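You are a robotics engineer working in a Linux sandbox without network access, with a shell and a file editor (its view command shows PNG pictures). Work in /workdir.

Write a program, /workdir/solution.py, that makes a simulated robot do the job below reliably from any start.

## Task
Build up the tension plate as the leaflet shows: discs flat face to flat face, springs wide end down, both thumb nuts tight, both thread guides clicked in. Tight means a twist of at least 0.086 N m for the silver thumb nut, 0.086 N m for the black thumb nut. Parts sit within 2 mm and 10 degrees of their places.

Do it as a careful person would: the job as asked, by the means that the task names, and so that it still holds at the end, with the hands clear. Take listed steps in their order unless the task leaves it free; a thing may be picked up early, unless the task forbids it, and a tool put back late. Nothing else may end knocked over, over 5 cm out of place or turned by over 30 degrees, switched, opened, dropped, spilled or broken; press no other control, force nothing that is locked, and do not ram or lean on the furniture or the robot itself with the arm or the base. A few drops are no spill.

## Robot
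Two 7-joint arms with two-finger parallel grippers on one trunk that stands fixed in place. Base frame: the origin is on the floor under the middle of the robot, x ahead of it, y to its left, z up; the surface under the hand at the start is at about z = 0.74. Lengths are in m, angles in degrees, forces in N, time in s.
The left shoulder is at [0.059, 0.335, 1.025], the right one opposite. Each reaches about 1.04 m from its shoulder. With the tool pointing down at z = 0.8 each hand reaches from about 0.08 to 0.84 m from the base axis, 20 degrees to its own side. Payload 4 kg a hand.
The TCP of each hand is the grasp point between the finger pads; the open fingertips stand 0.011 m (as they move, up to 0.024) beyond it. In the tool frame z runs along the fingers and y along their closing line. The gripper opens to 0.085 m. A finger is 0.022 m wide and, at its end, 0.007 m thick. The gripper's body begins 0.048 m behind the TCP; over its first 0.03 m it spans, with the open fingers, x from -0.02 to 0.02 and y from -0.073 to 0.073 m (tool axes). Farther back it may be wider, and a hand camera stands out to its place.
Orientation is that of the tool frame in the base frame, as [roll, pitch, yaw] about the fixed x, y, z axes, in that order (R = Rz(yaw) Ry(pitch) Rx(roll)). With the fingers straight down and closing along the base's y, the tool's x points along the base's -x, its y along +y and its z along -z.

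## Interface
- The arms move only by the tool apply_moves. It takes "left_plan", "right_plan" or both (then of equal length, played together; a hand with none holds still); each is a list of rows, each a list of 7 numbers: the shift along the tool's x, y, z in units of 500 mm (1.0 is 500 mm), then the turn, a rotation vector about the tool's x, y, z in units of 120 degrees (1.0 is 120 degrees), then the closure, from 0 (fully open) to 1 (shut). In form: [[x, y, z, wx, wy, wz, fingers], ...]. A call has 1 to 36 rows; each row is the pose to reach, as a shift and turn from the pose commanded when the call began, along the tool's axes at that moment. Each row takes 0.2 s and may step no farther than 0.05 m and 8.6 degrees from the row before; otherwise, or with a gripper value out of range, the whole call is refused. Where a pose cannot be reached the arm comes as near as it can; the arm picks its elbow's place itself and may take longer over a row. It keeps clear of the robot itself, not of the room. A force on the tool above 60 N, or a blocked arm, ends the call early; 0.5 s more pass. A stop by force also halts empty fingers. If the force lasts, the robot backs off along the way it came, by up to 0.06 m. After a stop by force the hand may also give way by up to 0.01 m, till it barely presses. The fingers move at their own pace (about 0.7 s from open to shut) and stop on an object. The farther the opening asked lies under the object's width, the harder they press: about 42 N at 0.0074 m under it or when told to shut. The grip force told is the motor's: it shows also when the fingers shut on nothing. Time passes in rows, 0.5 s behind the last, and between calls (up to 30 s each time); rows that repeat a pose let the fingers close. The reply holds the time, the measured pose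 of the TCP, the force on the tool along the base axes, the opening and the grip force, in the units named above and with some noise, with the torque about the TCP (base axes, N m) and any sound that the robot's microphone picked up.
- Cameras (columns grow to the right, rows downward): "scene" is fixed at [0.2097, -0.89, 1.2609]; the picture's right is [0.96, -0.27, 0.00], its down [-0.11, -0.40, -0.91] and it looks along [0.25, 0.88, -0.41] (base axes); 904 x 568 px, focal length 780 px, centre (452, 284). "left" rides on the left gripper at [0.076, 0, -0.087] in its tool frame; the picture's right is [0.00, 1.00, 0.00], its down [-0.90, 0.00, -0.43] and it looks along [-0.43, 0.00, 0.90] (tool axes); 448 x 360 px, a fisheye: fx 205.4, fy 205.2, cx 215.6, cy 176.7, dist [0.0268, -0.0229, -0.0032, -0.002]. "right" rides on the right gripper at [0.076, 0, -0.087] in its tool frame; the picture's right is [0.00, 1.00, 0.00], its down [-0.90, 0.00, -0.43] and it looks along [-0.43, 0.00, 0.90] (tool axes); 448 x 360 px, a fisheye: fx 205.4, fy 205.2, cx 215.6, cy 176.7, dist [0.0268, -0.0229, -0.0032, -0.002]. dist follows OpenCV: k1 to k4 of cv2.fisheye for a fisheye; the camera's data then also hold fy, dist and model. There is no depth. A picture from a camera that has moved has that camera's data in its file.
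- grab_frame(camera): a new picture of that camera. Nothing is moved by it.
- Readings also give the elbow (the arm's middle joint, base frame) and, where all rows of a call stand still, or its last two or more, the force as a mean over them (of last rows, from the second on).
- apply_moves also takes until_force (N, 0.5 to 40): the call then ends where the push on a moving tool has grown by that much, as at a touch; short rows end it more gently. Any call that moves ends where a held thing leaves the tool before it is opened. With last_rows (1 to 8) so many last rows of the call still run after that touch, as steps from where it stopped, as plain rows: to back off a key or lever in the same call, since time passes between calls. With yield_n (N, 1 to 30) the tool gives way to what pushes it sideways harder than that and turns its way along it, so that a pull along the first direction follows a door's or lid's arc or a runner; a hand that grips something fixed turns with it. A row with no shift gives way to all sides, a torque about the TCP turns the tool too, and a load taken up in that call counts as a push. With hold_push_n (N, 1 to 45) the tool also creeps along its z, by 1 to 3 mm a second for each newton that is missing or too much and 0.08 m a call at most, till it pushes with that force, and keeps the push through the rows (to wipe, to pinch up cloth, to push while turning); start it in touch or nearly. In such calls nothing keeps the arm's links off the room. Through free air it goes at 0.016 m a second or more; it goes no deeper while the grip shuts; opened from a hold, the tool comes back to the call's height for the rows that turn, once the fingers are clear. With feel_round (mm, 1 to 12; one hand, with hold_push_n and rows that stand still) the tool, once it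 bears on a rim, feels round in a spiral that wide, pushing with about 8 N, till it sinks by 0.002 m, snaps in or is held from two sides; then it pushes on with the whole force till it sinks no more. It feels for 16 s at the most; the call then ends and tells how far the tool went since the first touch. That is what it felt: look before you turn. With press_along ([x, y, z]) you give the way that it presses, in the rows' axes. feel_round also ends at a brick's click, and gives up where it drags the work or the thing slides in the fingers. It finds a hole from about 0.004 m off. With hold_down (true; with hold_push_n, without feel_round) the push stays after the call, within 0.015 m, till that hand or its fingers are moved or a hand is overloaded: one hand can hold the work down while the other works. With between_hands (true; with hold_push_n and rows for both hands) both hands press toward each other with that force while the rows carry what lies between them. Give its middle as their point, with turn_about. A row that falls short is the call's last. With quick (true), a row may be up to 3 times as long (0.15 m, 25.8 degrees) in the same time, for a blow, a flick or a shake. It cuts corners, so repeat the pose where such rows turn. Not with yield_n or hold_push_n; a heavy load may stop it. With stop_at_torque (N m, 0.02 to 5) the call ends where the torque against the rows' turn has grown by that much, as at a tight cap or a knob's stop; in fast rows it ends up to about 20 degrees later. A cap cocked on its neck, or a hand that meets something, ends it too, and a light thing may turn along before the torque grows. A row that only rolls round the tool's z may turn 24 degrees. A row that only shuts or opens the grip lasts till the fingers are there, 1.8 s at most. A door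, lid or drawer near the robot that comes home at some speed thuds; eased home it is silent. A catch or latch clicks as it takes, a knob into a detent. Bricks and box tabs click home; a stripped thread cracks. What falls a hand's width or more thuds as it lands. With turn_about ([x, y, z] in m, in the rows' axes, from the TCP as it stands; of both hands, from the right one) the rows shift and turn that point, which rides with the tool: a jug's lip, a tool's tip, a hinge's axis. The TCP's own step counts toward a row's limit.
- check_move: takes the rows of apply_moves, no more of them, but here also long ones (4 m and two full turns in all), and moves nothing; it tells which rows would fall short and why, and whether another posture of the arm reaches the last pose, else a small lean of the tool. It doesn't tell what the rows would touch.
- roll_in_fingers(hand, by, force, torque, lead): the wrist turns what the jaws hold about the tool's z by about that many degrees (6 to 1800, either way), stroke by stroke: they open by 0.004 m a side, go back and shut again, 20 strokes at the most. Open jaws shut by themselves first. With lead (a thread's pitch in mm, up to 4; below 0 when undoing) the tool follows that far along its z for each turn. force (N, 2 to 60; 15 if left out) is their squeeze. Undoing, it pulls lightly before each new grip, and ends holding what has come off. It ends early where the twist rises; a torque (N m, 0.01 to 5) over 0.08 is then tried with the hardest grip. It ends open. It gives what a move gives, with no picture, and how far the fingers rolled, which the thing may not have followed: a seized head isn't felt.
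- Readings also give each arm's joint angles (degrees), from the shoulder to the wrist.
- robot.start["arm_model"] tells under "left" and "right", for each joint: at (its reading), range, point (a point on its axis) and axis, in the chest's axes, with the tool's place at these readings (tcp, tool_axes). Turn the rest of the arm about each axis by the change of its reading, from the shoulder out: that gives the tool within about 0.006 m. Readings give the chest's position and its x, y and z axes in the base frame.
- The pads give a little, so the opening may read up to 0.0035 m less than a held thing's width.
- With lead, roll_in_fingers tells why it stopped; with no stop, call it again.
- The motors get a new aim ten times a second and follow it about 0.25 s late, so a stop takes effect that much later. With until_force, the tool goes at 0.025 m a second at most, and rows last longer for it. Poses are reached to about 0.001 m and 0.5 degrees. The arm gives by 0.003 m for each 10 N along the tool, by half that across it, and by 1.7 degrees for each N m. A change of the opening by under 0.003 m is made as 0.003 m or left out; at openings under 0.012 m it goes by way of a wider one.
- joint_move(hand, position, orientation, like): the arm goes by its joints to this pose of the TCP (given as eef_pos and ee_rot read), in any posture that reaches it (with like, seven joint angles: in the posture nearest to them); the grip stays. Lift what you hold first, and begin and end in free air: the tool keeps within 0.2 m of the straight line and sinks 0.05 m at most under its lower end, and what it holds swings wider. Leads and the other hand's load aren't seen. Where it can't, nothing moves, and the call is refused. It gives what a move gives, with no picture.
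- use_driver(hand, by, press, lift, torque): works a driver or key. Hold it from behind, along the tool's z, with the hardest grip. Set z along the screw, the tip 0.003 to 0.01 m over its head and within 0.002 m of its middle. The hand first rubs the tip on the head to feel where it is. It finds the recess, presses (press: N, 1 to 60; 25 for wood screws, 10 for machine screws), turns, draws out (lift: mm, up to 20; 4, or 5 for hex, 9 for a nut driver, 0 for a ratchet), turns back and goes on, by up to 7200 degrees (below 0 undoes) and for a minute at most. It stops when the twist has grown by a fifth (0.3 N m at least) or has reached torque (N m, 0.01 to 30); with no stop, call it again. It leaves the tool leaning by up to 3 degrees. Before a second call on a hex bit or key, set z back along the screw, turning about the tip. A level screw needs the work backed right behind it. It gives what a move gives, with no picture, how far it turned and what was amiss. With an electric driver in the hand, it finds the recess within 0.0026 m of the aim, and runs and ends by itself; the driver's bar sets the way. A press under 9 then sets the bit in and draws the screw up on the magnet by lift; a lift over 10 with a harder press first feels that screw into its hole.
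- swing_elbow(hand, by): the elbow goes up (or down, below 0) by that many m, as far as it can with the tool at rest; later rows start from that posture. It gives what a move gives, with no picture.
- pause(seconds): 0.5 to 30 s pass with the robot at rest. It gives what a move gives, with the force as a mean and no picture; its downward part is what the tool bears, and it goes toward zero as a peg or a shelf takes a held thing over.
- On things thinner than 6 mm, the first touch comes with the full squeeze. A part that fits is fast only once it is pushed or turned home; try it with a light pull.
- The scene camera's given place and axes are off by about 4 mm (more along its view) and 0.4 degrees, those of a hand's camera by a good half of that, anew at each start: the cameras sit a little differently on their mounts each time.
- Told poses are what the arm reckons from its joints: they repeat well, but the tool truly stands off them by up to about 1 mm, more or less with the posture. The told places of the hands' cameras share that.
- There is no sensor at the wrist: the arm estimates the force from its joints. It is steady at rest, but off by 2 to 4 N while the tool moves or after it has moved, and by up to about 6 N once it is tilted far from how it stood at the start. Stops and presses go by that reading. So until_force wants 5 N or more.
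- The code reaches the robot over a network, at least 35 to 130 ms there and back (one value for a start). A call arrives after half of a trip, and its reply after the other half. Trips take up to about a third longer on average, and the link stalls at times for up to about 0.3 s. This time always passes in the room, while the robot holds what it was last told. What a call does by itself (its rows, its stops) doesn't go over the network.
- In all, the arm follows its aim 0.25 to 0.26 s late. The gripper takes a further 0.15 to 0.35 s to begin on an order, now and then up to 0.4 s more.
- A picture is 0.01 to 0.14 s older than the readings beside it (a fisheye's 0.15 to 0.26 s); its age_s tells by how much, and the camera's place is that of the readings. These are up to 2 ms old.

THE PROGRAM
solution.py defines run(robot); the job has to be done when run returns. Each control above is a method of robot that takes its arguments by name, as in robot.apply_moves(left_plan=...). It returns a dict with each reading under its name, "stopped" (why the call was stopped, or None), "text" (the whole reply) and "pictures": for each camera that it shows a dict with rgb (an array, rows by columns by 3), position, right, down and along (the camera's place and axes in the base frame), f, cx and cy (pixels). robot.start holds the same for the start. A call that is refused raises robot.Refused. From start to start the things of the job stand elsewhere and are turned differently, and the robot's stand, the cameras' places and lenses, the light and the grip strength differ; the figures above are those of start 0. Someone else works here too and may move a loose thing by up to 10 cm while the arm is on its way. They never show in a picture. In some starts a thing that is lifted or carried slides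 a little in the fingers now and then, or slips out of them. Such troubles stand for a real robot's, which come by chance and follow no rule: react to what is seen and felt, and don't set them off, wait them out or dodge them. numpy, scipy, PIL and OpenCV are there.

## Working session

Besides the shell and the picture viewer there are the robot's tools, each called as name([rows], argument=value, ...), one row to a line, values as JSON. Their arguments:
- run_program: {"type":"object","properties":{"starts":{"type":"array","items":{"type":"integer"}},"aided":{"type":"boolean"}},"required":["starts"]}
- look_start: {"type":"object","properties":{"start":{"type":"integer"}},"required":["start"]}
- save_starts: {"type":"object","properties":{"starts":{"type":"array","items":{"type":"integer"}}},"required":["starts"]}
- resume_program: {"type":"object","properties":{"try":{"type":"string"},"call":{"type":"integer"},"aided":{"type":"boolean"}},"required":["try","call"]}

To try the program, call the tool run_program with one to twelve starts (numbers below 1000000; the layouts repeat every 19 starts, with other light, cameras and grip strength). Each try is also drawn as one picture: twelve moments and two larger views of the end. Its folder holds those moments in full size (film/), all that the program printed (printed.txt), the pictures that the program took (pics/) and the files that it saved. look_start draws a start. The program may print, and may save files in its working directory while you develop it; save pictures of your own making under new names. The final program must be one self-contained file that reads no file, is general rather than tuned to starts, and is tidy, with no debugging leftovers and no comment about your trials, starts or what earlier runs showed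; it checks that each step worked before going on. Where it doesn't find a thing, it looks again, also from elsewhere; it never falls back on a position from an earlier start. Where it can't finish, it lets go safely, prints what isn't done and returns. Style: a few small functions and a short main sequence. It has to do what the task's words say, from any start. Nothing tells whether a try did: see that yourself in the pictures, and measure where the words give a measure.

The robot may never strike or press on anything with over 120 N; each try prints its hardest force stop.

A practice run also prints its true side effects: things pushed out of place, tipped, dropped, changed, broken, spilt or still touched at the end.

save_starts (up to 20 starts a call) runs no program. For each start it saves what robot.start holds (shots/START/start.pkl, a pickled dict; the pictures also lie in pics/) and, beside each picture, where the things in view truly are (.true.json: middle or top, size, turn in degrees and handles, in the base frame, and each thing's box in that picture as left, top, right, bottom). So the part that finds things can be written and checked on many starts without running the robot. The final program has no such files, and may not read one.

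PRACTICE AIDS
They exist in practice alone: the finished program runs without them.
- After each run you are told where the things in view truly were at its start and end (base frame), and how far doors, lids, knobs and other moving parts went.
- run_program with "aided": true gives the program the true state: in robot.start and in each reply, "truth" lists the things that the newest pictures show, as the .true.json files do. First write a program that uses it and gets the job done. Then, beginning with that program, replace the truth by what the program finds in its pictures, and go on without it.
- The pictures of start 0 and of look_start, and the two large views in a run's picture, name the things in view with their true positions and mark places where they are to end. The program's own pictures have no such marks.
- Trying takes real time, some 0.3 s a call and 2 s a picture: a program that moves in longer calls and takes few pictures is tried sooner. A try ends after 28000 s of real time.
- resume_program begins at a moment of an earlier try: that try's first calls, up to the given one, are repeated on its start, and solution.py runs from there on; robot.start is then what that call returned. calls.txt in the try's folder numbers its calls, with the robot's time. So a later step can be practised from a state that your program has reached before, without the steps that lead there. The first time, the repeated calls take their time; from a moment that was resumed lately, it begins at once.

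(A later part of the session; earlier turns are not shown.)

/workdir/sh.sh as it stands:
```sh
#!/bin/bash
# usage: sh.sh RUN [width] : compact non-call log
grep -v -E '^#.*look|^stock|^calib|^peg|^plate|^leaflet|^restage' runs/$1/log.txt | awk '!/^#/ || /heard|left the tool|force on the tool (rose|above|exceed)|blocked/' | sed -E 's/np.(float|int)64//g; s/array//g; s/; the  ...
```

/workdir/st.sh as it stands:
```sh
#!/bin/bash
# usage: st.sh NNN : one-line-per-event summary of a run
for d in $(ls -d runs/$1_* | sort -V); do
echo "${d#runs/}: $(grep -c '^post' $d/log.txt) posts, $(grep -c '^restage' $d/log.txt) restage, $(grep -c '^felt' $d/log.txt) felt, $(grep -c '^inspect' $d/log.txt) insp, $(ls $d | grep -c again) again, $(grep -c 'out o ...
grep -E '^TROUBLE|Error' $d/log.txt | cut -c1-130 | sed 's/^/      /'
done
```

run_program(starts=[55,56,57,58,59,64,65,73,68,72,74,75], aided=false)

```text
start 55: the program ran to its end; ended at 1964 s after 828 calls; force stops 0; side effects: none; picture: runs/038_start55/film.png
truly, at the start (base frame, m): white felt washer middle [0.448, 0.373, 0.762], turned 97.0 degrees; small tension disc middle [0.455, 0.318, 0.759], turned 97.0 degrees; small tension disc middle [0.461, 0.262, 0.762], turned 97.0 degrees; small spring seat middle [0.468, 0.207, 0.762], turned 97.0 degrees; small beehive spring middle [0.624, 0.245, 0.747], turned -161.0 degrees; blue spacer barrel middle [0.531, -0.218, 0.745], turned 4.0 degrees; red felt washer middle [0.363, -0.093, 0.762], turned 94.0 degrees; large tension disc middle [0.367, -0.149, 0.759], turned 94.0 degrees; large tension disc middle [0.371, -0.205, 0.762], turned 94.0 degrees; large spring seat middle [0.375, -0.26, 0.762], turned 94.0 degrees; large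 beehive spring middle [0.578, 0.131, 0.749], turned 123.0 degrees; silver thumb nut middle [0.472, 0.072, 0.75], turned 88.0 degrees; thread guide middle [0.502, 0.144, 0.747], turned 52.0 degrees; black thumb nut middle [0.532, -0.296, 0.748], turned -71.0 degrees; thread guide middle [0.543, -0.138, 0.747], turned 60.0 degrees; peg board middle [0.488, 0.294, 0.752], turned -83.0 degrees
truly, at the end (base frame, m): small tension disc middle [0.529, 0.033, 0.778], turned 91.0 degrees; small tension disc middle [0.53, 0.033, 0.783], turned 95.0 degrees; small spring seat middle [0.53, 0.033, 0.785], turned 99.0 degrees; small beehive spring middle [0.53, 0.033, 0.794], turned 23.0 degrees; blue spacer barrel middle [0.53, -0.033, 0.779], turned 5.0 degrees; large tension disc middle [0.53, -0.033, 0.788], turned 88.0 degrees; large tension disc middle [0.53, -0.033, 0.793], turned 88.0 degrees; large spring seat middle [0.531, -0.033, 0.795], turned 96.0 degrees; large beehive spring middle [0.53, -0.033, 0.806], turned -173.0 degrees; silver thumb nut middle [0.53, 0.033, 0.809], turned -90.0 degrees; thread guide middle [0.53, 0.082, 0.779], turned -114.0 degrees; black thumb nut middle [0.53, -0.033, 0.823], turned 100.0 degrees; thread guide middle [0.53, -0.082, 0.779], turned -104.0 degrees; peg board middle [0.487, 0.294, 0.752], turned -83.0 degrees; peg board middle [0.399, -0.175, 0.752], turned -86.0 degrees

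start 56: the program ran to its end; ended at 1725 s after 699 calls; force stops 0; side effects: none; picture: runs/038_start56/film.png
truly, at the start (base frame, m): white felt washer middle [0.374, 0.306, 0.762], turned 80.0 degrees; small tension disc middle [0.365, 0.251, 0.759], turned 80.0 degrees; small tension disc middle [0.355, 0.196, 0.762], turned 80.0 degrees; small spring seat middle [0.346, 0.141, 0.762], turned 80.0 degrees; small beehive spring middle [0.366, 0.073, 0.747], turned 36.0 degrees; blue spacer barrel middle [0.304, -0.275, 0.745], turned -161.0 degrees; red felt washer middle [0.416, -0.246, 0.762], turned 79.0 degrees; large tension disc middle [0.406, -0.301, 0.759], turned 79.0 degrees; large tension disc middle [0.395, -0.356, 0.762], turned 79.0 degrees; large spring seat middle [0.384, -0.411, 0.762], turned 79.0 degrees; large beehive spring middle [0.308, -0.002, 0.749], turned -85.0 degrees; silver thumb nut middle [0.244, 0.049, 0.748], turned 65.0 degrees; thread guide middle [0.597, 0.218, 0.747], turned -131.0 degrees; black thumb nut middle [0.483, -0.01, 0.752], turned -100.0 degrees; thread guide middle [0.347, -0.081, 0.747], turned -27.0 degrees; leaflet middle [0.584, -0.05, 0.887], turned -90.0 degrees
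truly, at the end (base frame, m): small tension disc middle [0.43, -0.016, 0.778], turned 78.0 degrees; small tension disc middle [0.43, -0.017, 0.783], turned 80.0 degrees; small spring seat middle [0.43, -0.016, 0.785], turned 76.0 degrees; small beehive spring middle [0.43, -0.017, 0.794], turned 32.0 degrees; blue spacer barrel middle [0.429, -0.083, 0.779], turned -158.0 degrees; large tension disc middle [0.43, -0.083, 0.788], turned 81.0 degrees; large tension disc middle [0.43, -0.083, 0.793], turned 79.0 degrees; large spring seat middle [0.429, -0.083, 0.795], turned 79.0 degrees; large beehive spring middle [0.43, -0.083, 0.806], turned -82.0 degrees; silver thumb nut middle [0.43, -0.017, 0.809], turned 60.0 degrees; thread guide middle [0.43, 0.032, 0.779], turned 47.0 degrees; black thumb nut middle [0.43, -0.083, 0.823], turned -91.0 degrees; thread guide middle [0.43, -0.132, 0.779], turned -89.0 degrees; peg board middle [0.43, -0.335, 0.752], turned -101.0 degrees; peg board middle [0.39, 0.219, 0.752], turned -100.0 degrees

start 57: the program ran to its end; ended at 1551 s after 663 calls; force stops 0; side effects: none; picture: runs/038_start57/film.png
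truly, at the start (base frame, m): white felt washer middle [0.369, 0.244, 0.762], turned 93.0 degrees; small tension disc middle [0.372, 0.188, 0.759], turned 93.0 degrees; small tension disc middle [0.375, 0.132, 0.762], turned 93.0 degrees; small spring seat middle [0.378, 0.076, 0.762], turned 93.0 degrees; small beehive spring middle [0.5, 0.238, 0.747], turned -151.0 degrees; blue spacer barrel middle [0.647, -0.376, 0.745], turned -175.0 degrees; red felt washer middle [0.369, -0.13, 0.762], turned 115.0 degrees; large tension disc middle [0.393, -0.181, 0.759], turned 115.0 degrees; large tension disc middle [0.416, -0.232, 0.762], turned 115.0 degrees; large spring seat middle [0.44, -0.282, 0.762], turned 115.0 degrees; large beehive spring middle [0.619, -0.293, 0.749], turned -65.0 degrees; silver thumb nut middle [0.562, 0.316, 0.748], turned -129.0 degrees; thread guide middle [0.611, 0.309, 0.747], turned -135.0 degrees; black thumb nut middle [0.565, -0.181, 0.748], turned 149.0 degrees; thread guide middle [0.567, -0.094, 0.755], turned -104.0 degrees; peg board middle [0.432, -0.194, 0.752], turned -65.0 degrees
truly, at the end (base frame, m): small tension disc middle [0.53, -0.017, 0.778], turned 91.0 degrees; small tension disc middle [0.53, -0.017, 0.783], turned 89.0 degrees; small spring seat middle [0.53, -0.017, 0.785], turned 96.0 degrees; small beehive spring middle [0.529, -0.017, 0.794], turned -154.0 degrees; blue spacer barrel middle [0.53, -0.083, 0.779], turned -174.0 degrees; large tension disc middle [0.53, -0.083, 0.788], turned 115.0 degrees; large tension disc middle [0.53, -0.083, 0.793], turned 117.0 degrees; large spring seat middle [0.53, -0.083, 0.795], turned 112.0 degrees; large beehive spring middle [0.53, -0.083, 0.806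], turned 113.0 degrees; silver thumb nut middle [0.53, -0.017, 0.809], turned -134.0 degrees; thread guide middle [0.53, 0.032, 0.779], turned 91.0 degrees; black thumb nut middle [0.53, -0.083, 0.823], turned -79.0 degrees; thread guide middle [0.53, -0.132, 0.779], turned -46.0 degrees; peg board middle [0.432, -0.194, 0.752], turned -65.0 degrees; peg board middle [0.403, 0.162, 0.752], turned -87.0 degrees

start 58: the program ran to its end; ended at 1697 s after 733 calls; force stops 0; side effects: none; picture: runs/038_start58/film.png
truly, at the start (base frame, m): white felt washer middle [0.405, 0.416, 0.762], turned 101.0 degrees; small tension disc middle [0.416, 0.361, 0.759], turned 101.0 degrees; small tension disc middle [0.426, 0.306, 0.762], turned 101.0 degrees; small spring seat middle [0.436, 0.251, 0.762], turned 101.0 degrees; small beehive spring middle [0.33, 0.266, 0.747], turned -5.0 degrees; blue spacer barrel middle [0.384, 0.065, 0.745], turned 41.0 degrees; red felt washer middle [0.42, -0.11, 0.762], turned 92.0 degrees; large tension disc middle [0.422, -0.166, 0.759], turned 92.0 degrees; large tension disc middle [0.424, -0.222, 0.762], turned 92.0 degrees; large spring seat middle [0.426, -0.278, 0.762], turned 92.0 degrees; large beehive spring middle [0.599, -0.317, 0.749], turned -44.0 degrees; silver thumb nut middle [0.323, 0.054, 0.748], turned 60.0 degrees; thread guide middle [0.361, 0.133, 0.747], turned 104.0 degrees; black thumb nut middle [0.355, -0.211, 0.748], turned 108.0 degrees; thread guide middle [0.319, -0.069, 0.747], turned 7.0 degrees; peg board middle [0.45, 0.339, 0.752], turned -79.0 degrees
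truly, at the end (base frame, m): small tension disc middle [0.48, 0.084, 0.778], turned 97.0 degrees; small tension disc middle [0.48, 0.084, 0.783], turned 97.0 degrees; small spring seat middle [0.48, 0.083, 0.785], turned 102.0 degrees; small beehive spring middle [0.48, 0.083, 0.794], turned -8.0 degrees; blue spacer barrel middle [0.479, 0.017, 0.779], turned 40.0 degrees; large tension disc middle [0.48, 0.017, 0.788], turned 89.0 degrees; large tension disc middle [0.48, 0.017, 0.793], turned 89.0 degrees; large spring seat middle [0.48, 0.017, 0.795], turned 92.0 degrees; large beehive spring middle [0.48, 0.017, 0.806], turned -113.0 degrees; silver thumb nut middle [0.48, 0.083, 0.809], turned 64.0 degrees; thread guide middle [0.48, 0.132, 0.779], turned 91.0 degrees; black thumb nut middle [0.48, 0.017, 0.823], turned -78.0 degrees; thread guide middle [0.48, -0.032, 0.779], turned -88.0 degrees; peg board middle [0.448, 0.34, 0.752], turned -79.0 degrees; peg board middle [0.453, -0.193, 0.752], turned -88.0 degrees; orange heel lift middle [0.342, -0.76, 0.744], turned -84.0 degrees

start 59: the program ran to its end; ended at 1807 s after 761 calls; force stops 0; side effects: none; picture: runs/038_start59/film.png
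truly, at the start (base frame, m): white felt washer middle [0.372, 0.318, 0.762], turned 80.0 degrees; small tension disc middle [0.362, 0.263, 0.759], turned 80.0 degrees; small tension disc middle [0.352, 0.208, 0.762], turned 80.0 degrees; small spring seat middle [0.343, 0.153, 0.762], turned 80.0 degrees; small beehive spring middle [0.502, 0.313, 0.747], turned -139.0 degrees; blue spacer barrel middle [0.382, -0.069, 0.745], turned -148.0 degrees; red felt washer middle [0.436, -0.174, 0.762], turned 93.0 degrees; large tension disc middle [0.439, -0.23, 0.759], turned 93.0 degrees; large tension disc middle [0.443, -0.286, 0.762], turned 93.0 degrees; large spring seat middle [0.446, -0.342, 0.762], turned 93.0 degrees; large beehive spring middle [0.375, -0.222, 0.749], turned 8.0 degrees; silver thumb nut middle [0.429, 0.443, 0.748], turned 150.0 degrees; thread guide middle [0.351, -0.02, 0.747], turned -155.0 degrees; black thumb nut middle [0.29, -0.162, 0.748], turned -104.0 degrees; thread guide middle [0.374, -0.149, 0.747], turned -4.0 degrees; leaflet middle [0.622, -0.056, 0.887], turned -90.0 degrees
truly, at the end (base frame, m): small tension disc middle [0.48, 0.033, 0.778], turned 83.0 degrees; small tension disc middle [0.48, 0.033, 0.783], turned 83.0 degrees; small spring seat middle [0.48, 0.033, 0.785], turned 90.0 degrees; small beehive spring middle [0.48, 0.033, 0.794], turned -140.0 degrees; blue spacer barrel middle [0.48, -0.033, 0.779], turned -150.0 degrees; large tension disc middle [0.48, -0.033, 0.788], turned 91.0 degrees; large tension disc middle [0.48, -0.034, 0.793], turned 88.0 degrees; large spring seat middle [0.48, -0.033, 0.795], turned 94.0 degrees; large beehive spring middle [0.48, -0.034, 0.806], turned 10.0 degrees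; silver thumb nut middle [0.48, 0.033, 0.809], turned -122.0 degrees; thread guide middle [0.48, -0.082, 0.779], turned -88.0 degrees; black thumb nut middle [0.48, -0.033, 0.823], turned 59.0 degrees; thread guide middle [0.48, 0.082, 0.779], turned 83.0 degrees; peg board middle [0.387, 0.23, 0.752], turned -100.0 degrees; peg board middle [0.471, -0.256, 0.752], turned -87.0 degrees

start 64: the program ran to its end; ended at 1591 s after 670 calls; force stops 0; side effects: none; picture: runs/038_start64/film.png
truly, at the start (base frame, m): white felt washer middle [0.421, 0.306, 0.762], turned 85.0 degrees; small tension disc middle [0.417, 0.25, 0.759], turned 85.0 degrees; small tension disc middle [0.412, 0.194, 0.762], turned 85.0 degrees; small spring seat middle [0.408, 0.139, 0.762], turned 85.0 degrees; small beehive spring middle [0.574, 0.071, 0.747], turned -83.0 degrees; blue spacer barrel middle [0.386, -0.433, 0.745], turned -66.0 degrees; red felt washer middle [0.381, -0.133, 0.762], turned 95.0 degrees; large tension disc middle [0.387, -0.189, 0.759], turned 95.0 degrees; large tension disc middle [0.392, -0.245, 0.762], turned 95.0 degrees; large spring seat middle [0.397, -0.3, 0.762], turned 95.0 degrees; large beehive spring middle [0.608, -0.483, 0.749], turned -94.0 degrees; silver thumb nut middle [0.46, 0.066, 0.748], turned -151.0 degrees; thread guide middle [0.448, -0.044, 0.747], turned 135.0 degrees; black thumb nut middle [0.344, -0.376, 0.748], turned -131.0 degrees; thread guide middle [0.577, -0.311, 0.747], turned 72.0 degrees; peg board middle [0.444, 0.22, 0.752], turned -95.0 degrees
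truly, at the end (base frame, m): small tension disc middle [0.53, -0.017, 0.778], turned 90.0 degrees; small tension disc middle [0.53, -0.017, 0.783], turned 90.0 degrees; small spring seat middle [0.53, -0.017, 0.785], turned 84.0 degrees; small beehive spring middle [0.53, -0.017, 0.794], turned -36.0 degrees; blue spacer barrel middle [0.531, -0.083, 0.779], turned -67.0 degrees; large tension disc middle [0.53, -0.083, 0.788], turned 94.0 degrees; large tension disc middle [0.53, -0.083, 0.793], turned 88.0 degrees; large spring seat middle [0.53, -0.083, 0.795], turned 98.0 degrees; large beehive spring middle [0.53, -0.082, 0.806], turned -96.0 degrees; silver thumb nut middle [0.53, -0.017, 0.809], turned -161.0 degrees; thread guide middle [0.53, 0.032, 0.779], turned 89.0 degrees; black thumb nut middle [0.53, -0.083, 0.823], turned 38.0 degrees; thread guide middle [0.53, -0.132, 0.779], turned -64.0 degrees; peg board middle [0.419, -0.214, 0.752], turned -85.0 degrees; peg board middle [0.444, 0.22, 0.752], turned -95.0 degrees

start 65: the program ran to its end; ended at 1601 s after 659 calls; force stops 0; side effects: none; picture: runs/038_start65/film.png
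truly, at the start (base frame, m): white felt washer middle [0.366, 0.407, 0.762], turned 109.0 degrees; small tension disc middle [0.384, 0.354, 0.759], turned 109.0 degrees; small tension disc middle [0.403, 0.302, 0.762], turned 109.0 degrees; small spring seat middle [0.421, 0.249, 0.762], turned 109.0 degrees; blue spacer barrel middle [0.404, 0.136, 0.745], turned 62.0 degrees; red felt washer middle [0.391, -0.077, 0.762], turned 78.0 degrees; large tension disc middle [0.38, -0.132, 0.759], turned 78.0 degrees; large tension disc middle [0.369, -0.187, 0.762], turned 78.0 degrees; large spring seat middle [0.358, -0.242, 0.762], turned 78.0 degrees; large beehive spring middle [0.369, -0.319, 0.749], turned 42.0 degrees; silver thumb nut middle [0.572, 0.096, 0.756], turned -147.0 degrees; thread guide middle [0.551, 0.35, 0.747], turned 171.0 degrees; black thumb nut middle [0.36, 0.015, 0.748], turned 179.0 degrees; thread guide middle [0.624, -0.167, 0.747], turned -90.0 degrees; peg board middle [0.422, 0.338, 0.752], turned -71.0 degrees; peg board middle [0.404, -0.166, 0.752], turned -102.0 degrees
truly, at the end (base frame, m): small tension disc middle [0.53, 0.133, 0.778], turned 110.0 degrees; small tension disc middle [0.53, 0.133, 0.783], turned 110.0 degrees; small spring seat middle [0.53, 0.133, 0.785], turned 110.0 degrees; small beehive spring middle [0.53, 0.133, 0.794], turned 111.0 degrees; blue spacer barrel middle [0.529, 0.067, 0.779], turned 68.0 degrees; large tension disc middle [0.531, 0.067, 0.788], turned 81.0 degrees; large tension disc middle [0.531, 0.067, 0.793], turned 81.0 degrees; large spring seat middle [0.53, 0.067, 0.795], turned 73.0 degrees; large beehive spring middle [0.531, 0.067, 0.806], turned 42.0 degrees; silver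 thumb nut middle [0.53, 0.133, 0.809], turned -70.0 degrees; thread guide middle [0.53, 0.182, 0.779], turned 90.0 degrees; black thumb nut middle [0.53, 0.067, 0.823], turned -11.0 degrees; thread guide middle [0.53, 0.018, 0.779], turned -104.0 degrees; peg board middle [0.422, 0.338, 0.752], turned -71.0 degrees; peg board middle [0.404, -0.166, 0.752], turned -102.0 degrees; orange heel lift middle [0.391, -0.71, 0.744], turned -84.0 degrees

start 73: the program ran to its end; ended at 1774 s after 790 calls; force stops 0; side effects: none; picture: runs/038_start73/film.png
truly, at the start (base frame, m): white felt washer middle [0.328, 0.3, 0.762], turned 100.0 degrees; small tension disc middle [0.338, 0.245, 0.759], turned 100.0 degrees; small tension disc middle [0.347, 0.19, 0.762], turned 100.0 degrees; small spring seat middle [0.357, 0.135, 0.762], turned 100.0 degrees; small beehive spring middle [0.498, 0.076, 0.747], turned 77.0 degrees; blue spacer barrel middle [0.55, -0.306, 0.745], turned 15.0 degrees; red felt washer middle [0.368, -0.266, 0.762], turned 106.0 degrees; large tension disc middle [0.384, -0.32, 0.759], turned 106.0 degrees; large tension disc middle [0.399, -0.374, 0.762], turned 106.0 degrees; large spring seat middle [0.414, -0.428, 0.762], turned 106.0 degrees; large beehive spring middle [0.331, -0.041, 0.749], turned 29.0 degrees; silver thumb nut middle [0.582, 0.213, 0.748], turned 10.0 degrees; thread guide middle [0.436, -0.18, 0.747], turned 50.0 degrees; black thumb nut middle [0.413, 0.034, 0.748], turned -42.0 degrees; thread guide middle [0.295, 0.019, 0.747], turned -129.0 degrees; peg board middle [0.42, -0.339, 0.752], turned -74.0 degrees
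truly, at the end (base frame, m): small tension disc middle [0.48, -0.017, 0.778], turned 90.0 degrees; small tension disc middle [0.48, -0.016, 0.783], turned 90.0 degrees; small spring seat middle [0.481, -0.017, 0.785], turned 103.0 degrees; small beehive spring middle [0.48, -0.017, 0.794], turned 54.0 degrees; blue spacer barrel middle [0.48, -0.082, 0.779], turned 22.0 degrees; large tension disc middle [0.48, -0.083, 0.788], turned 105.0 degrees; large tension disc middle [0.48, -0.083, 0.793], turned 103.0 degrees; large spring seat middle [0.48, -0.083, 0.795], turned 116.0 degrees; large beehive spring middle [0.479, -0.083, 0.806], turned 23.0 degrees; silver thumb nut middle [0.48, -0.017, 0.809], turned 8.0 degrees; thread guide middle [0.48, -0.132, 0.779], turned -91.0 degrees; black thumb nut middle [0.48, -0.083, 0.823], turned 54.0 degrees; thread guide middle [0.48, 0.032, 0.779], turned 90.0 degrees; peg board middle [0.42, -0.339, 0.752], turned -74.0 degrees; peg board middle [0.372, 0.223, 0.752], turned -80.0 degrees

start 68: the program ran to its end; ended at 2255 s after 1017 calls; force stops 0; side effects: none; picture: runs/038_start68/film.png
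truly, at the start (base frame, m): white felt washer middle [0.395, 0.284, 0.762], turned 90.0 degrees; small tension disc middle [0.395, 0.228, 0.759], turned 90.0 degrees; small tension disc middle [0.395, 0.172, 0.762], turned 90.0 degrees; small spring seat middle [0.395, 0.116, 0.762], turned 90.0 degrees; small beehive spring middle [0.596, 0.245, 0.747], turned -59.0 degrees; blue spacer barrel middle [0.295, -0.367, 0.745], turned -144.0 degrees; red felt washer middle [0.373, -0.197, 0.762], turned 99.0 degrees; large tension disc middle [0.382, -0.253, 0.759], turned 99.0 degrees; large tension disc middle [0.391, -0.308, 0.762], turned 99.0 degrees; large spring seat middle [0.4, -0.363, 0.762], turned 99.0 degrees; large beehive spring middle [0.329, -0.022, 0.749], turned 8.0 degrees; silver thumb nut middle [0.297, 0.169, 0.748], turned -49.0 degrees; thread guide middle [0.562, -0.051, 0.746], turned -51.0 degrees; black thumb nut middle [0.382, -0.039, 0.748], turned 162.0 degrees; thread guide middle [0.63, -0.3, 0.747], turned 159.0 degrees; peg board middle [0.425, 0.2, 0.752], turned -90.0 degrees
truly, at the end (base frame, m): small tension disc middle [0.479, -0.017, 0.778], turned 89.0 degrees; small tension disc middle [0.479, -0.017, 0.783], turned 89.0 degrees; small spring seat middle [0.48, -0.017, 0.785], turned 89.0 degrees; small beehive spring middle [0.48, -0.017, 0.794], turned -24.0 degrees; blue spacer barrel middle [0.48, -0.083, 0.779], turned -146.0 degrees; large tension disc middle [0.48, -0.083, 0.788], turned 88.0 degrees; large tension disc middle [0.48, -0.083, 0.793], turned 100.0 degrees; large spring seat middle [0.48, -0.082, 0.795], turned 104.0 degrees; large beehive spring middle [0.48, -0.083, 0.806], turned 12.0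 degrees; silver thumb nut middle [0.48, -0.017, 0.809], turned -59.0 degrees; thread guide middle [0.48, 0.032, 0.779], turned -30.0 degrees; black thumb nut middle [0.48, -0.083, 0.823], turned -77.0 degrees; thread guide middle [0.48, -0.132, 0.779], turned -104.0 degrees; peg board middle [0.416, -0.276, 0.752], turned -81.0 degrees; peg board middle [0.425, 0.2, 0.752], turned -90.0 degrees

start 72: the program ran to its end; ended at 2147 s after 912 calls; force stops 0; side effects: none; picture: runs/038_start72/film.png
truly, at the start (base frame, m): white felt washer middle [0.448, 0.222, 0.762], turned 88.0 degrees; small tension disc middle [0.447, 0.166, 0.759], turned 88.0 degrees; small tension disc middle [0.445, 0.11, 0.762], turned 88.0 degrees; small spring seat middle [0.443, 0.054, 0.762], turned 88.0 degrees; small beehive spring middle [0.354, -0.044, 0.747], turned 122.0 degrees; blue spacer barrel middle [0.431, -0.108, 0.745], turned -143.0 degrees; red felt washer middle [0.46, -0.248, 0.762], turned 95.0 degrees; large tension disc middle [0.464, -0.304, 0.759], turned 95.0 degrees; large tension disc middle [0.469, -0.36, 0.762], turned 95.0 degrees; large spring seat middle [0.473, -0.416, 0.762], turned 95.0 degrees; large beehive spring middle [0.566, -0.162, 0.757], turned 1.0 degrees; silver thumb nut middle [0.573, -0.04, 0.756], turned 172.0 degrees; thread guide middle [0.559, 0.295, 0.747], turned -92.0 degrees; black thumb nut middle [0.596, -0.488, 0.748], turned 91.0 degrees; thread guide middle [0.407, -0.48, 0.747], turned -23.0 degrees; leaflet middle [0.669, -0.045, 0.887], turned -92.0 degrees
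truly, at the end (base frame, m): small tension disc middle [0.53, -0.067, 0.778], turned 90.0 degrees; small tension disc middle [0.53, -0.067, 0.783], turned 92.0 degrees; small spring seat middle [0.53, -0.067, 0.785], turned 84.0 degrees; small beehive spring middle [0.53, -0.066, 0.794], turned 116.0 degrees; blue spacer barrel middle [0.53, -0.133, 0.779], turned -145.0 degrees; large tension disc middle [0.53, -0.133, 0.788], turned 90.0 degrees; large tension disc middle [0.53, -0.133, 0.793], turned 90.0 degrees; large spring seat middle [0.53, -0.133, 0.795], turned 96.0 degrees; large beehive spring middle [0.53, -0.133, 0.806], turned 21.0 degrees; silver thumb nut middle [0.53, -0.067, 0.809], turned -115.0 degrees; thread guide middle [0.53, -0.018, 0.779], turned 89.0 degrees; black thumb nut middle [0.53, -0.133, 0.823], turned -106.0 degrees; thread guide middle [0.53, -0.182, 0.779], turned -89.0 degrees; peg board middle [0.496, -0.33, 0.752], turned -85.0 degrees; peg board middle [0.475, 0.137, 0.752], turned -91.0 degrees

start 74: the program ran to its end; ended at 1722 s after 711 calls; force stops 0; side effects: none; picture: runs/038_start74/film.png
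truly, at the start (base frame, m): white felt washer middle [0.448, 0.374, 0.762], turned 97.0 degrees; small tension disc middle [0.454, 0.318, 0.759], turned 97.0 degrees; small tension disc middle [0.461, 0.262, 0.762], turned 97.0 degrees; small spring seat middle [0.468, 0.207, 0.762], turned 97.0 degrees; small beehive spring middle [0.624, 0.245, 0.747], turned -161.0 degrees; blue spacer barrel middle [0.531, -0.218, 0.745], turned 4.0 degrees; red felt washer middle [0.363, -0.093, 0.762], turned 94.0 degrees; large tension disc middle [0.367, -0.149, 0.759], turned 94.0 degrees; large tension disc middle [0.371, -0.204, 0.762], turned 94.0 degrees; large spring seat middle [0.375, -0.26, 0.762], turned 94.0 degrees; large beehive spring middle [0.578, 0.132, 0.749], turned 123.0 degrees; silver thumb nut middle [0.472, 0.072, 0.75], turned 88.0 degrees; thread guide middle [0.502, 0.144, 0.747], turned 52.0 degrees; black thumb nut middle [0.532, -0.296, 0.748], turned -71.0 degrees; thread guide middle [0.543, -0.138, 0.747], turned 60.0 degrees; peg board middle [0.399, -0.174, 0.752], turned -86.0 degrees
truly, at the end (base frame, m): small tension disc middle [0.53, 0.033, 0.778], turned 89.0 degrees; small tension disc middle [0.53, 0.033, 0.783], turned 89.0 degrees; small spring seat middle [0.529, 0.033, 0.785], turned 100.0 degrees; small beehive spring middle [0.53, 0.033, 0.794], turned 21.0 degrees; blue spacer barrel middle [0.53, -0.033, 0.779], turned 4.0 degrees; large tension disc middle [0.53, -0.033, 0.788], turned 92.0 degrees; large tension disc middle [0.53, -0.033, 0.793], turned 90.0 degrees; large spring seat middle [0.53, -0.033, 0.795], turned 97.0 degrees; large beehive spring middle [0.53, -0.033, 0.806], turned -176.0 degrees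; silver thumb nut middle [0.53, 0.033, 0.809], turned -43.0 degrees; thread guide middle [0.53, 0.082, 0.779], turned 90.0 degrees; black thumb nut middle [0.53, -0.033, 0.823], turned 101.0 degrees; thread guide middle [0.53, -0.082, 0.779], turned -110.0 degrees; peg board middle [0.487, 0.294, 0.752], turned -83.0 degrees; peg board middle [0.399, -0.174, 0.752], turned -86.0 degrees

start 75: the program ran to its end; ended at 2422 s after 1228 calls; force stops 0; side effects: tn pre guide on the floor; picture: runs/038_start75/film.png
truly, at the start (base frame, m): white felt washer middle [0.374, 0.306, 0.762], turned 80.0 degrees; small tension disc middle [0.365, 0.251, 0.759], turned 80.0 degrees; small tension disc middle [0.356, 0.196, 0.762], turned 80.0 degrees; small spring seat middle [0.346, 0.141, 0.762], turned 80.0 degrees; small beehive spring middle [0.366, 0.073, 0.747], turned 36.0 degrees; blue spacer barrel middle [0.304, -0.275, 0.745], turned -161.0 degrees; red felt washer middle [0.416, -0.247, 0.762], turned 79.0 degrees; large tension disc middle [0.406, -0.302, 0.759], turned 79.0 degrees; large tension disc middle [0.395, -0.357, 0.762], turned 79.0 degrees; large spring seat middle [0.384, -0.412, 0.762], turned 79.0 degrees; large beehive spring middle [0.308, -0.002, 0.749], turned -85.0 degrees; silver thumb nut middle [0.244, 0.049, 0.748], turned 65.0 degrees; thread guide middle [0.597, 0.217, 0.747], turned -131.0 degrees; black thumb nut middle [0.483, -0.01, 0.752], turned -100.0 degrees; thread guide middle [0.347, -0.081, 0.747], turned -27.0 degrees; leaflet middle [0.584, -0.05, 0.887], turned -90.0 degrees
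truly, at the end (base frame, m): small tension disc middle [0.356, 0.196, 0.762], turned 80.0 degrees; small spring seat middle [0.346, 0.141, 0.762], turned 80.0 degrees; small beehive spring middle [0.366, 0.073, 0.747], turned 36.0 degrees; blue spacer barrel middle [0.431, -0.083, 0.779], turned -158.0 degrees; red felt washer middle [0.416, -0.247, 0.762], turned 79.0 degrees; large tension disc middle [0.406, -0.302, 0.759], turned 79.0 degrees; large tension disc middle [0.395, -0.357, 0.762], turned 79.0 degrees; large spring seat middle [0.384, -0.412, 0.762], turned 79.0 degrees; large beehive spring middle [0.308, 0.002, 0.749], turned -90.0 degrees; silver thumb nut middle [0.244, 0.049, 0.748], turned 65.0 degrees; black thumb nut middle [0.483, -0.01, 0.752], turned -100.0 degrees; thread guide middle [0.43, -0.132, 0.779], turned 144.0 degrees; peg board middle [0.43, -0.335, 0.752], turned -101.0 degrees; peg board middle [0.39, 0.218, 0.752], turned -100.0 degrees
Stopped, because the thread guide was not found. Not done: thread guide at the left hole; white felt washer at the pre-tension post; red felt washer at the main post; lower large tension disc at the main post; lower small tension disc at the pre-tension post; small tension disc at the pre-tension post; large tension disc at the main post; large spring seat at the main post; small spring seat at the pre-tension post; small beehive spring at the pre-tension post; large beehive spring at the main post; black thumb nut at the main post; silver thumb nut at the pre-tension post
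```

```bash
cd /workdir; ./st.sh 038 | cut -c1-125 | head -60; ./sh.sh 038_start75 170 | sed -n 1,60p
```

```text
038_start55: 16 posts, 3 restage, 2 felt, 22 insp, 1 again, 3 short, 1 thud, t=#828 t=1964 END cpu 94.19
      TROUBLE the left hand did not get there (stopped in row 5 (left hand): the held thing left the tool; the commanded pose
038_start56: 15 posts, 2 restage, 3 felt, 17 insp, 0 again, 2 short, 0 thud, t=#699 t=1724 END cpu 62.14
038_start57: 15 posts, 1 restage, 0 felt, 16 insp, 0 again, 0 short, 0 thud, t=#663 t=1551 END cpu 51.00
038_start58: 15 posts, 1 restage, 1 felt, 18 insp, 1 again, 1 short, 0 thud, t=#733 t=1696 END cpu 56.09
038_start59: 16 posts, 2 restage, 3 felt, 18 insp, 1 again, 1 short, 1 thud, t=#761 t=1806 END cpu 77.99
      TROUBLE the left hand did not get there (stopped in row 8 (left hand): the held thing left the tool; the commanded pose
038_start64: 15 posts, 1 restage, 3 felt, 16 insp, 0 again, 0 short, 0 thud, t=#670 t=1591 END cpu 49.66
038_start65: 15 posts, 0 restage, 3 felt, 15 insp, 0 again, 0 short, 0 thud, t=#659 t=1601 END cpu 44.41
038_start68: 19 posts, 4 restage, 4 felt, 24 insp, 4 again, 2 short, 1 thud, t=#1017 t=2254 END cpu 172.1
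      TROUBLE the right hand did not get there (stopped in row 19 (right hand): the held thing left the tool; the commanded p
      TROUBLE the fingers met something beside the thread guide
      TROUBLE the fingers met something beside the thread guide
      TROUBLE the fingers met something beside the thread guide
038_start72: 16 posts, 3 restage, 0 felt, 28 insp, 2 again, 0 short, 0 thud, t=#912 t=2146 END cpu 161.4
      TROUBLE the right hand did not get there (stopped in row 3 (right hand): the held thing left the tool; the commanded po
038_start73: 17 posts, 0 restage, 3 felt, 17 insp, 2 again, 0 short, 1 thud, t=#790 t=1774 END cpu 51.35
      TROUBLE the fingers did not close on the black thumb nut
      TROUBLE the left hand did not get there (stopped in row 10 (left hand): the held thing left the tool; the commanded pos
038_start74: 15 posts, 2 restage, 0 felt, 17 insp, 0 again, 0 short, 0 thud, t=#711 t=1722 END cpu 52.32
038_start75: 6 posts, 2 restage, 0 felt, 40 insp, 12 again, 1 short, 2 thud, t=#1228 t=2422 END cpu 425.8
      TROUBLE the right hand did not get there (stopped in row 16 (right hand): the held thing left the tool; the commanded p
      TROUBLE the thread guide was not found
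      TROUBLE the thread guide was not found
      TROUBLE the thread guide was not found
      TROUBLE the thread guide was not found
===== blue spacer barrel at the main post
inspect blue spacer barrel [-126.3 -225.5 5.] 0.9 -> [-126.5 -224.9 5.] [0. 0. 1.] 0.8
grip right [-126.5, -224.9, 25.6], yaw=-90, tilt=0, lean=0.0 o37.9 False
width 22.4 24.0
over -90 -0.0
sunk 47.6 of 47.5
post -1.4 0.6 +1.0
===== thread guide at the right hole
inspect thread guide [-82.3 -30.3 6.5] 0.4 -> [-82.1 -30.6 6.5] [0.8 -0.4 0.] 0.2
inspect thread guide [167.4 267.1 6.4] 0.2 -> [166.5 267.4 6.4] [-0.6 -0.7 0.] 0.4
grip left [161.3, 271.8 , 25.5], yaw=140, tilt=-40, lean=0 o40.2 False
width 26.0 26.0
inspect thread guide [-100.3 0.2 7.1] 1.0 -> [-100.4 0.6 6.5] [-0.5 0.8 0.] 0.4
grip right [-108.4, 12.8, 27.5], yaw=-56.8, tilt=25, lean=0.0 o26.9 False
width 12.8 13.0
over -90 -64.9
#199 w 0.0 28.7 heard: thud | stopped in row 16 right hand: the held thing left the tool
TROUBLE the right hand did not get there stopped in row 16 right hand: the held thing left the tool
#200 w 0.0 28.7 heard: thud
post 0.0 0.0 +0.5
inspect thread guide [-140. 42.3 13.] 0.4 -> [-146.4 46.3 6.5] [0.9 -0.3 0.] 0.4
grip left [-146.7, 45.2, 25.9], yaw=170, tilt=0, lean=0 o30.8 False
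width 12.8 13.0
inspect thread guide [-100.4 0.0 6.8] 1.0 -> [-100.3 0.3 6.5] [0.9 0.2 0.] 0.4
inspect thread guide [-0.9 36.5 40.5] 0.1 -> [-4.9 44.1 40.5] [-0.9 0.1 0.] 0.1
inspect thread guide [178.2 -221.1 6.5] 0.1 -> [161.1 -223.0 6.5] [0.3 -0.9 0.] 0.0
inspect thread guide [146.9 -219.9 6.5] 0.1 -> [148.2 -213.6 6.5] [0.0 1. 0.] -0.0
grip right [-86.1, 3.6, 27.5], yaw=-166.6, tilt=25, lean=0.0 o26.9 False
width 13.2 13.0
over -90 -64.9
sunk 6.7 of 7
#340 w 0.0 28.1 heard: snap | stopped in row 14 right hand: the force on the tool changed by as much as was asked
proud -0.0 True
post 0.0 0.3 +1.0
===== thread guide at the left hole
inspect thread guide [-0.9 36.5 40.5] 0.1 -> [-5. 44.2 40.5] [-0.9 0.1 0.] 0.1
inspect thread guide [178.2 -221.1 6.5] 0.1 -> [159.5 -219.8 6.5] [-0.5 -0.8 0.] -0.0
inspect thread guide [146.9 -219.9 6.5] 0.1 -> large tension disc [124.7 -218.4 2.0] [0. 0. -1.] 0.0
inspect thread guide [-36. 87.7 13.] 0.1 -> [-32.8 97.2 11.2] [-0.5 0.2 0.7] 0.1
inspect thread guide [34. 112.1 6.5] 0.1 -> [45.7 99.2 6.5] [1. 0. 0.] 0.1
inspect thread guide [68.3 35.2 6.5] 0.1 -> [72.2 37.2 6.5] [1. -0.1 0.] 0.1
inspect thread guide [-66.7 306.8 16.5] 0.2 -> small tension disc [-66.2 300.9 19.9] [0. 0. -1.] 0.6
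inspect thread guide [92.4 -157.2 10.3] 0.1 -> [94.1 -185.2 6.5] [-1. 0.0 0.] 0.0
inspect thread guide [83.2 -216.4 12.9] 0.1 -> [73.3 -229.7 12.] [1. 0. 0.] 0.0
TROUBLE the thread guide was not found
post 0.0 0.0 +0.5
inspect thread guide [92.7 -156.8 11.1] 0.2 -> [93.8 -185.7 6.5] [-1. -0.0 0.] 0.1
inspect thread guide [91.2 190.8 11.9] 0.2 -> [87.1 188.1 6.5] [-1. 0.1 0.] 0.1
inspect thread guide [-63.2 304.9 20.0] 0.1 -> small tension disc [-66.1 301.4 19.9] [0. 0. -1.] 0.5
inspect thread guide [-35.7 87.4 13.] 0.1 -> [-33.0 95.6 12.1] [-0.4 0.0 0.8] 0.1
inspect thread guide [84.3 -222. 12.2] 0.1 -> [74.5 -236.6 12.] [1. -0.1 0.] 0.0
inspect thread guide [-5.3 36.6 40.6] 0.1 -> [1.6 39.3 47.0] [0.2 0.0 0.9] 0.1
inspect thread guide [-66.0 306.7 16.5] 0.2 -> small tension disc [-65.5 302.2 19.9] [0. 0. -1.] 0.4
inspect thread guide [95.2 -158.3 11.8] 0.2 -> small tension disc [78.4 -173.0 2.0] [0. 0. -1.] 0.1
inspect thread guide [95.7 -194.1 12.8] 0.1 -> [91.6 -193.5 6.5] [-0.9 -0.1 0.] 0.0
inspect thread guide [183.9 -215.2 7.4] 0.1 -> [182.9 -213.1 13.4] [0.7 0.1 -0.6] 0.0
inspect thread guide [135.5 -217.8 7.7] 0.1 -> large tension disc [130.5 -235.6 2.0] [0. 0. 1.] 0.0
TROUBLE the thread guide was not found
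post 0.0 0.0 +0.0
inspect thread guide [92.3 8.6 9.4] 0.1 -> [92.3 0.2 6.5] [0.9 -0.1 0.] 0.0
```

```bash
cd /workdir; grep -E '^#(19[0-9]|20[0-2]) ' runs/038_start75/log.txt | cut -c1-230; echo; for f in runs/03[68]_start*/log.txt runs/019*/log.txt; do grep -B1 'left the tool' $f | grep -v TROUBLE | grep '^#.*left the' | sed -E "s/ F \[.*j \[[^]]*\]//; s/; the comm.*//" | cut -c1-150 | sed "s|^|${f:5:11} |"; done
```

```text
#190 t=355.7 apply l n=19  [0.3205, 0.4002, 0.9996] [180.0, -0.3, -160.1] F [0.8, 0.1, 0.6] w 0.0852 0.0 j [61, -10, 69, 119, 10, 65, 163] 
#191 t=359.5 joint l n=0  [0.32, 0.4, 1.0002] [179.9, -0.2, -160.2] F [1.0, -0.8, 0.8] w 0.0852 0.1 j [2, -2, 16, 118, 1, 65, 174] 
#192 check_move {} every row is in reach
#193 t=364.8 apply r n=15  [0.3146, -0.0287, 0.7895] [179.9, 25.1, 123.5] F [-1.2, -1.9, -1.1] w 0.0269 0.1 j [71, 42, 8, 106, 22, 47, 42] 
#194 t=365.9 apply r n=3  [0.3154, -0.0285, 0.7896] [179.9, 25.1, 123.0] F [-0.2, -2.1, -1.1] w 0.0269 0.1 j [71, 42, 8, 106, 22, 48, 42] 
#195 t=368.6 apply r n=11 {'until_force': 9} [0.3214, -0.0376, 0.7666] [179.9, 25.1, 123.0] F [-0.8, -1.7, -0.7] w 0.0269 0.1 j [70, 45, 9, 107, 23, 44, 41] 
#196 t=370.4 apply r n=3  [0.3214, -0.0376, 0.7666] [179.9, 25.1, 123.1] F [-0.7, -1.7, -0.9] w 0.0128 34.6 j [70, 45, 9, 107, 23, 44, 41] 
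#197 t=372.5 apply r n=8  [0.3152, -0.0285, 0.7888] [179.9, 25.1, 123.0] F [-0.2, -1.9, -1.1] w 0.0128 35.5 j [71, 42, 8, 106, 22, 48, 41] 
#198 check_move {} every row is in reach
#199 t=376.0 apply r n=24  [0.4085, -0.152, 0.8789] [-179.8, -0.2, 90.6] F [0.3, 0.8, 1.4] w 0.0 28.7 j [33, 24, 8, 111, -5, 45, 69] heard: thud | stopped in row 16 (right hand): the held thing left the tool; the commanded pose is
#200 t=377.6 apply r n=5  [0.4085, -0.1521, 0.8789] [-179.8, -0.2, 90.6] F [-0.5, -0.8, 1.4] w 0.0 28.7 j [33, 24, 8, 111, -5, 45, 69] heard: thud
#201 t=384.0 apply r n=24  [0.405, -0.128, 0.8596] [179.9, 30.1, 170.1] F [-1.9, -1.1, 1.4] w 0.0852 0.0 j [75, 25, 33, 133, 54, 14, 72] 
#202 t=385.3 apply r n=4  [0.4053, -0.1281, 0.8394] [179.9, 30.1, 170.0] F [-1.1, -1.9, 1.1] w 0.0852 0.1 j [78, 30, 38, 134, 57, 8, 68] 

036_start42 #414 t=746.4 apply r n=18  [0.4362, -0.0684, 0.8797] [-179.8, 0.3, 89.9] heard: thud | stopped in row 9 (right hand): the held thing left the tool
036_start47 #641 t=1126.9 apply r n=17  [0.553, -0.0873, 0.8794] [-179.9, 0.1, 89.9] heard: thud | stopped in row 10 (right hand): the held thing left the tool
036_start48 #594 t=1125.0 apply r n=20  [0.4496, -0.056, 0.8803] [-179.6, 0.0, 90.0] heard: thud | stopped in row 13 (right hand): the held thing left the tool
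036_start53 #124 t=209.0 apply r n=8  [0.4299, -0.108, 0.7904] [-179.9, 0.0, 90.1] stopped in row 7 (right hand): the held thing left the tool
038_start55 #237 t=449.8 apply l n=23  [0.5099, 0.1116, 0.8799] [-179.8, 0.2, -70.0] heard: thud | stopped in row 5 (left hand): the held thing left the tool
038_start59 #613 t=1290.4 apply l n=23  [0.436, 0.3569, 0.8798] [-180.0, 0.4, -83.5] heard: thud | stopped in row 8 (left hand): the held thing left the tool
038_start68 #167 t=307.3 apply r n=24  [0.4196, -0.0699, 0.8798] [179.9, 0.0, 97.5] heard: thud | stopped in row 19 (right hand): the held thing left the tool
038_start72 #658 t=1250.2 apply r n=24  [0.57, -0.1625, 0.8695] [180.0, 0.1, -179.8] stopped in row 3 (right hand): the held thing left the tool
038_start73 #692 t=1425.7 apply l n=24  [0.4592, 0.2129, 0.8793] [179.6, 0.0, 75.2] heard: thud | stopped in row 10 (left hand): the held thing left the tool
038_start75 #199 t=376.0 apply r n=24  [0.4085, -0.152, 0.8789] [-179.8, -0.2, 90.6] heard: thud | stopped in row 16 (right hand): the held thing left the tool
019_start22 #610 t=1097.2 apply r n=24  [0.5109, -0.1835, 0.8798] [179.9, 0.1, 109.6] heard: thud | stopped in row 16 (right hand): the held thing left the tool
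019_start26 #743 t=1356.3 apply r n=8  [0.3442, -0.3755, 0.7927] [180.0, 0.0, 89.9] stopped in row 7 (right hand): the held thing left the tool
```

```bash
cd /workdir; for r in 68 72 55; do echo "--- $r"; ./sh.sh 038_start$r 150 | grep -B6 -A26 -m1 TROUBLE; done
```

```text
--- 68
post -1.4 0.6 +0.5
===== thread guide at the right hole
inspect thread guide [81.7 -1.0 6.4] 0.4 -> [81.6 -0.6 6.3] [-0.7 -0.6 0.] 0.4
grip right [65.9, -13.8, 29.7], yaw=-140, tilt=-30, lean=0 o20.8 False
width 12.4 13.0
#167 w 0.0 19.4 heard: thud | stopped in row 19 right hand: the held thing left the tool
TROUBLE the right hand did not get there stopped in row 19 right hand: the held thing left the tool
post 0.0 0.0 +0.5
inspect thread guide [-120.0 -0.8 13.] 0.4 -> [-112.0 -2.3 6.5] [-0.8 0.4 0.] 0.4
grip right [-125.0, 4.3, 27.5], yaw=-27.4, tilt=25, lean=0.0 o26.9 False
TROUBLE the fingers met something beside the thread guide
post 0.0 0.0 +0.5
inspect thread guide [143.7 -248. 6.5] 0.2 -> [149.3 -249.9 6.5] [-0.9 0.3 0.] 0.5
grip right [145.8, -255.9, 25.5], yaw=-120, tilt=-40, lean=0 o41.7 False
width 26.5 26.0
inspect thread guide [-100.0 -40.0 7.0] 1.0 -> [-97.6 -39.7 6.5] [-0.5 0.8 0.] 0.3
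inspect thread guide [-119.0 0.5 13.] 0.3 -> [-112.5 -2.7 6.5] [-0.8 0.4 0.] 0.4
grip right [-125.5, 3.8, 27.5], yaw=-26.7, tilt=25, lean=0.0 o26.9 False
TROUBLE the fingers met something beside the thread guide
post 0.0 0.0 +0.5
inspect thread guide [-120. -1.5 12.2] 0.4 -> [-112.1 -2.4 6.5] [-0.8 0.4 0.] 0.5
inspect thread guide [-170.8 17.0 6.5] 0.3 -> [-170.8 16.7 6.5] [-0.8 0.5 0.] 0.4
grip left [-180.1 , 22.6, 25.9], yaw=150, tilt=0, lean=0 o28.6 False
width 12.8 13.0
inspect thread guide [-90.3 -49.8 6.7] 1.0 -> [-88.7 -49.5 6.5] [0. 1. 0.] 0.5
grip right [-88.7, -34.9, 27.5], yaw=-90.0, tilt=25, lean=0.0 o26.9 False
width 12.8 13.0
over -90 -64.9
sunk 6.1 of 7
#452 w 0.0 19.8 heard: snap | stopped in row 14 right hand: the force on the tool changed by as much as was asked
proud -0.0 True
post 0.0 0.3 +0.5
===== thread guide at the left hole
--- 72
inspect large beehive spring [4.3 102.7 8.0] 0.2 -> [4.6 103. 8.4] [-0.0 -1. -0.0] 0.2
inspect large beehive spring [35.2 -61.2 17.] 0.2 -> [36.2 -62.0 17.] [0. 0. 1.] 0.2
inspect large beehive spring [45.6 40.3 17.5] 0.2 -> [31.8 49.0 15.9] [-0.6 -0.6 -0.3] 0.1
grip right [40.2, -62.0, 37.8], yaw=0, tilt=0, lean=0 o32.3 False
width 16.8 18.4
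#658 w 0.0 34.1 stopped in row 3 right hand: the held thing left the tool
TROUBLE the right hand did not get there stopped in row 3 right hand: the held thing left the tool
post -0.2 -0.2 -0.5
inspect large beehive spring [55.2 -92.8 7.7] 0.5 -> [55.3 -92.8 7.8] [-0.1 -0.9 -0.2] 0.3
inspect large beehive spring [-38.3 -71.3 17.5] 0.3 -> [-39.9 -70.6 16.2] [0.9 -0.1 0.] 0.1
inspect large beehive spring [30.3 101.3 7.9] 0.2 -> [47.7 77.9 16.4] [-0.5 0.0 -0.8] 0.2
inspect large beehive spring [97.8 271.6 11.4] 0.2 -> [102.0 271.9 10.5] [0.5 -0.7 0.1] 0.2
grip right [51.7, -92.1, 28.9], yaw=-10, tilt=10, lean=0 o35.3 False
width 18.7 18.0
inspect large beehive spring [-100.0 -0.0 9.3] 1.0 -> [-101.4 1.5 7.9] [-0.9 -0.0 -0.2] 0.5
grip left [-110.8, 1.7, 26.1], yaw=0, tilt=40, lean=0 o32.7 False
width 17.5 18.4
inspect large beehive spring [-149.6 -9.7 16.2] 1.0 -> [-151.5 -4.4 9.] [0. 0. 1.] 0.6
grip right [-151.5, -4.4, 25.3], yaw=-90, tilt=0, lean=0.0 o32.3 False
width 18.0 18.4
over -90 -0.0
sunk 23.4 of 24.0
post -0.2 0.2 +0.0
===== black thumb nut at the main post
inspect black thumb nut [65.5 -388.2 8.5] 0.9 -> [66.0 -387.8 8.5] [0. 0. 1.] 0.8
grip right [66.0, -387.8, 26.9], yaw=-90, tilt=0, lean=0.0 o41.0 False
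width 27.5 27.2
over 0 -0.0
started 1.8 [-0.1 0.3] -120.1
nut 3.1 [0.2 -32.6 104.1]
nut 4.2 [0.3 -33.1 102.9]
nut 4.5 [0.4 -33.0 102.6]
post -0.4 0.7 +0.5
--- 55
===== thread guide at the left hole
inspect thread guide [-28.3 143.4 6.5] 0.3 -> [-27.8 144.0 6.5] [0.6 0.7 0.] 0.3
grip left [-18.8, 155.5, 27.5], yaw=232.0, tilt=25, lean=0.0 o26.9 False
width 12.7 13.0
over 90 -64.9
#237 w 0.0 16.5 heard: thud | stopped in row 5 left hand: the held thing left the tool
TROUBLE the left hand did not get there stopped in row 5 left hand: the held thing left the tool
post 0.0 0.0 +1.0
inspect thread guide [-49.5 150.1 13.] 0.3 -> [-44.6 145.9 6.5] [-0.7 0.7 0.] 0.4
grip left [-55.0, 156.2, 27.5], yaw=-45.0, tilt=25, lean=0.0 o26.9 False
width 12.7 13.0
over 90 -64.9
sunk 5.8 of 7
#320 w 0.0 16.3 heard: snap | stopped in row 15 left hand: the force on the tool changed by as much as was asked
proud -0.1 True
post 0.0 0.3 -0.5
===== white felt washer at the pre-tension post
inspect white felt washer [-81.5 374.0 22.5] 0.7 -> [-81.8 373.9 22.5] [0. 0. 1.] 0.8
grip left [-81.8, 373.9, 42.4], yaw=90, tilt=0, lean=0.0 o28.9 False
width 15.2 15.0
over 90 -0.0
sunk 12.6 of 30.6
felt 32.0 [0.5 0.1]
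post -0.0 0.4 +0.0
===== red felt washer at the main post
inspect red felt washer [-166.5 -92.8 22.5] 0.7 -> [-166.4 -93.0 22.5] [0. 0. 1.] 0.7
grip right [-166.4, -93.0, 42.2], yaw=-90, tilt=0, lean=0.0 o33.9 False
width 19.5 20.0
over -90 -0.0
sunk 34.3 of 34.5
post -2.0 0.5 +0.5
===== lower large tension disc at the main post
inspect large tension disc [-162.6 -148.5 19.9] 0.7 -> [-162.1 -148.7 19.9] [0. 0. -1.] 0.7
```

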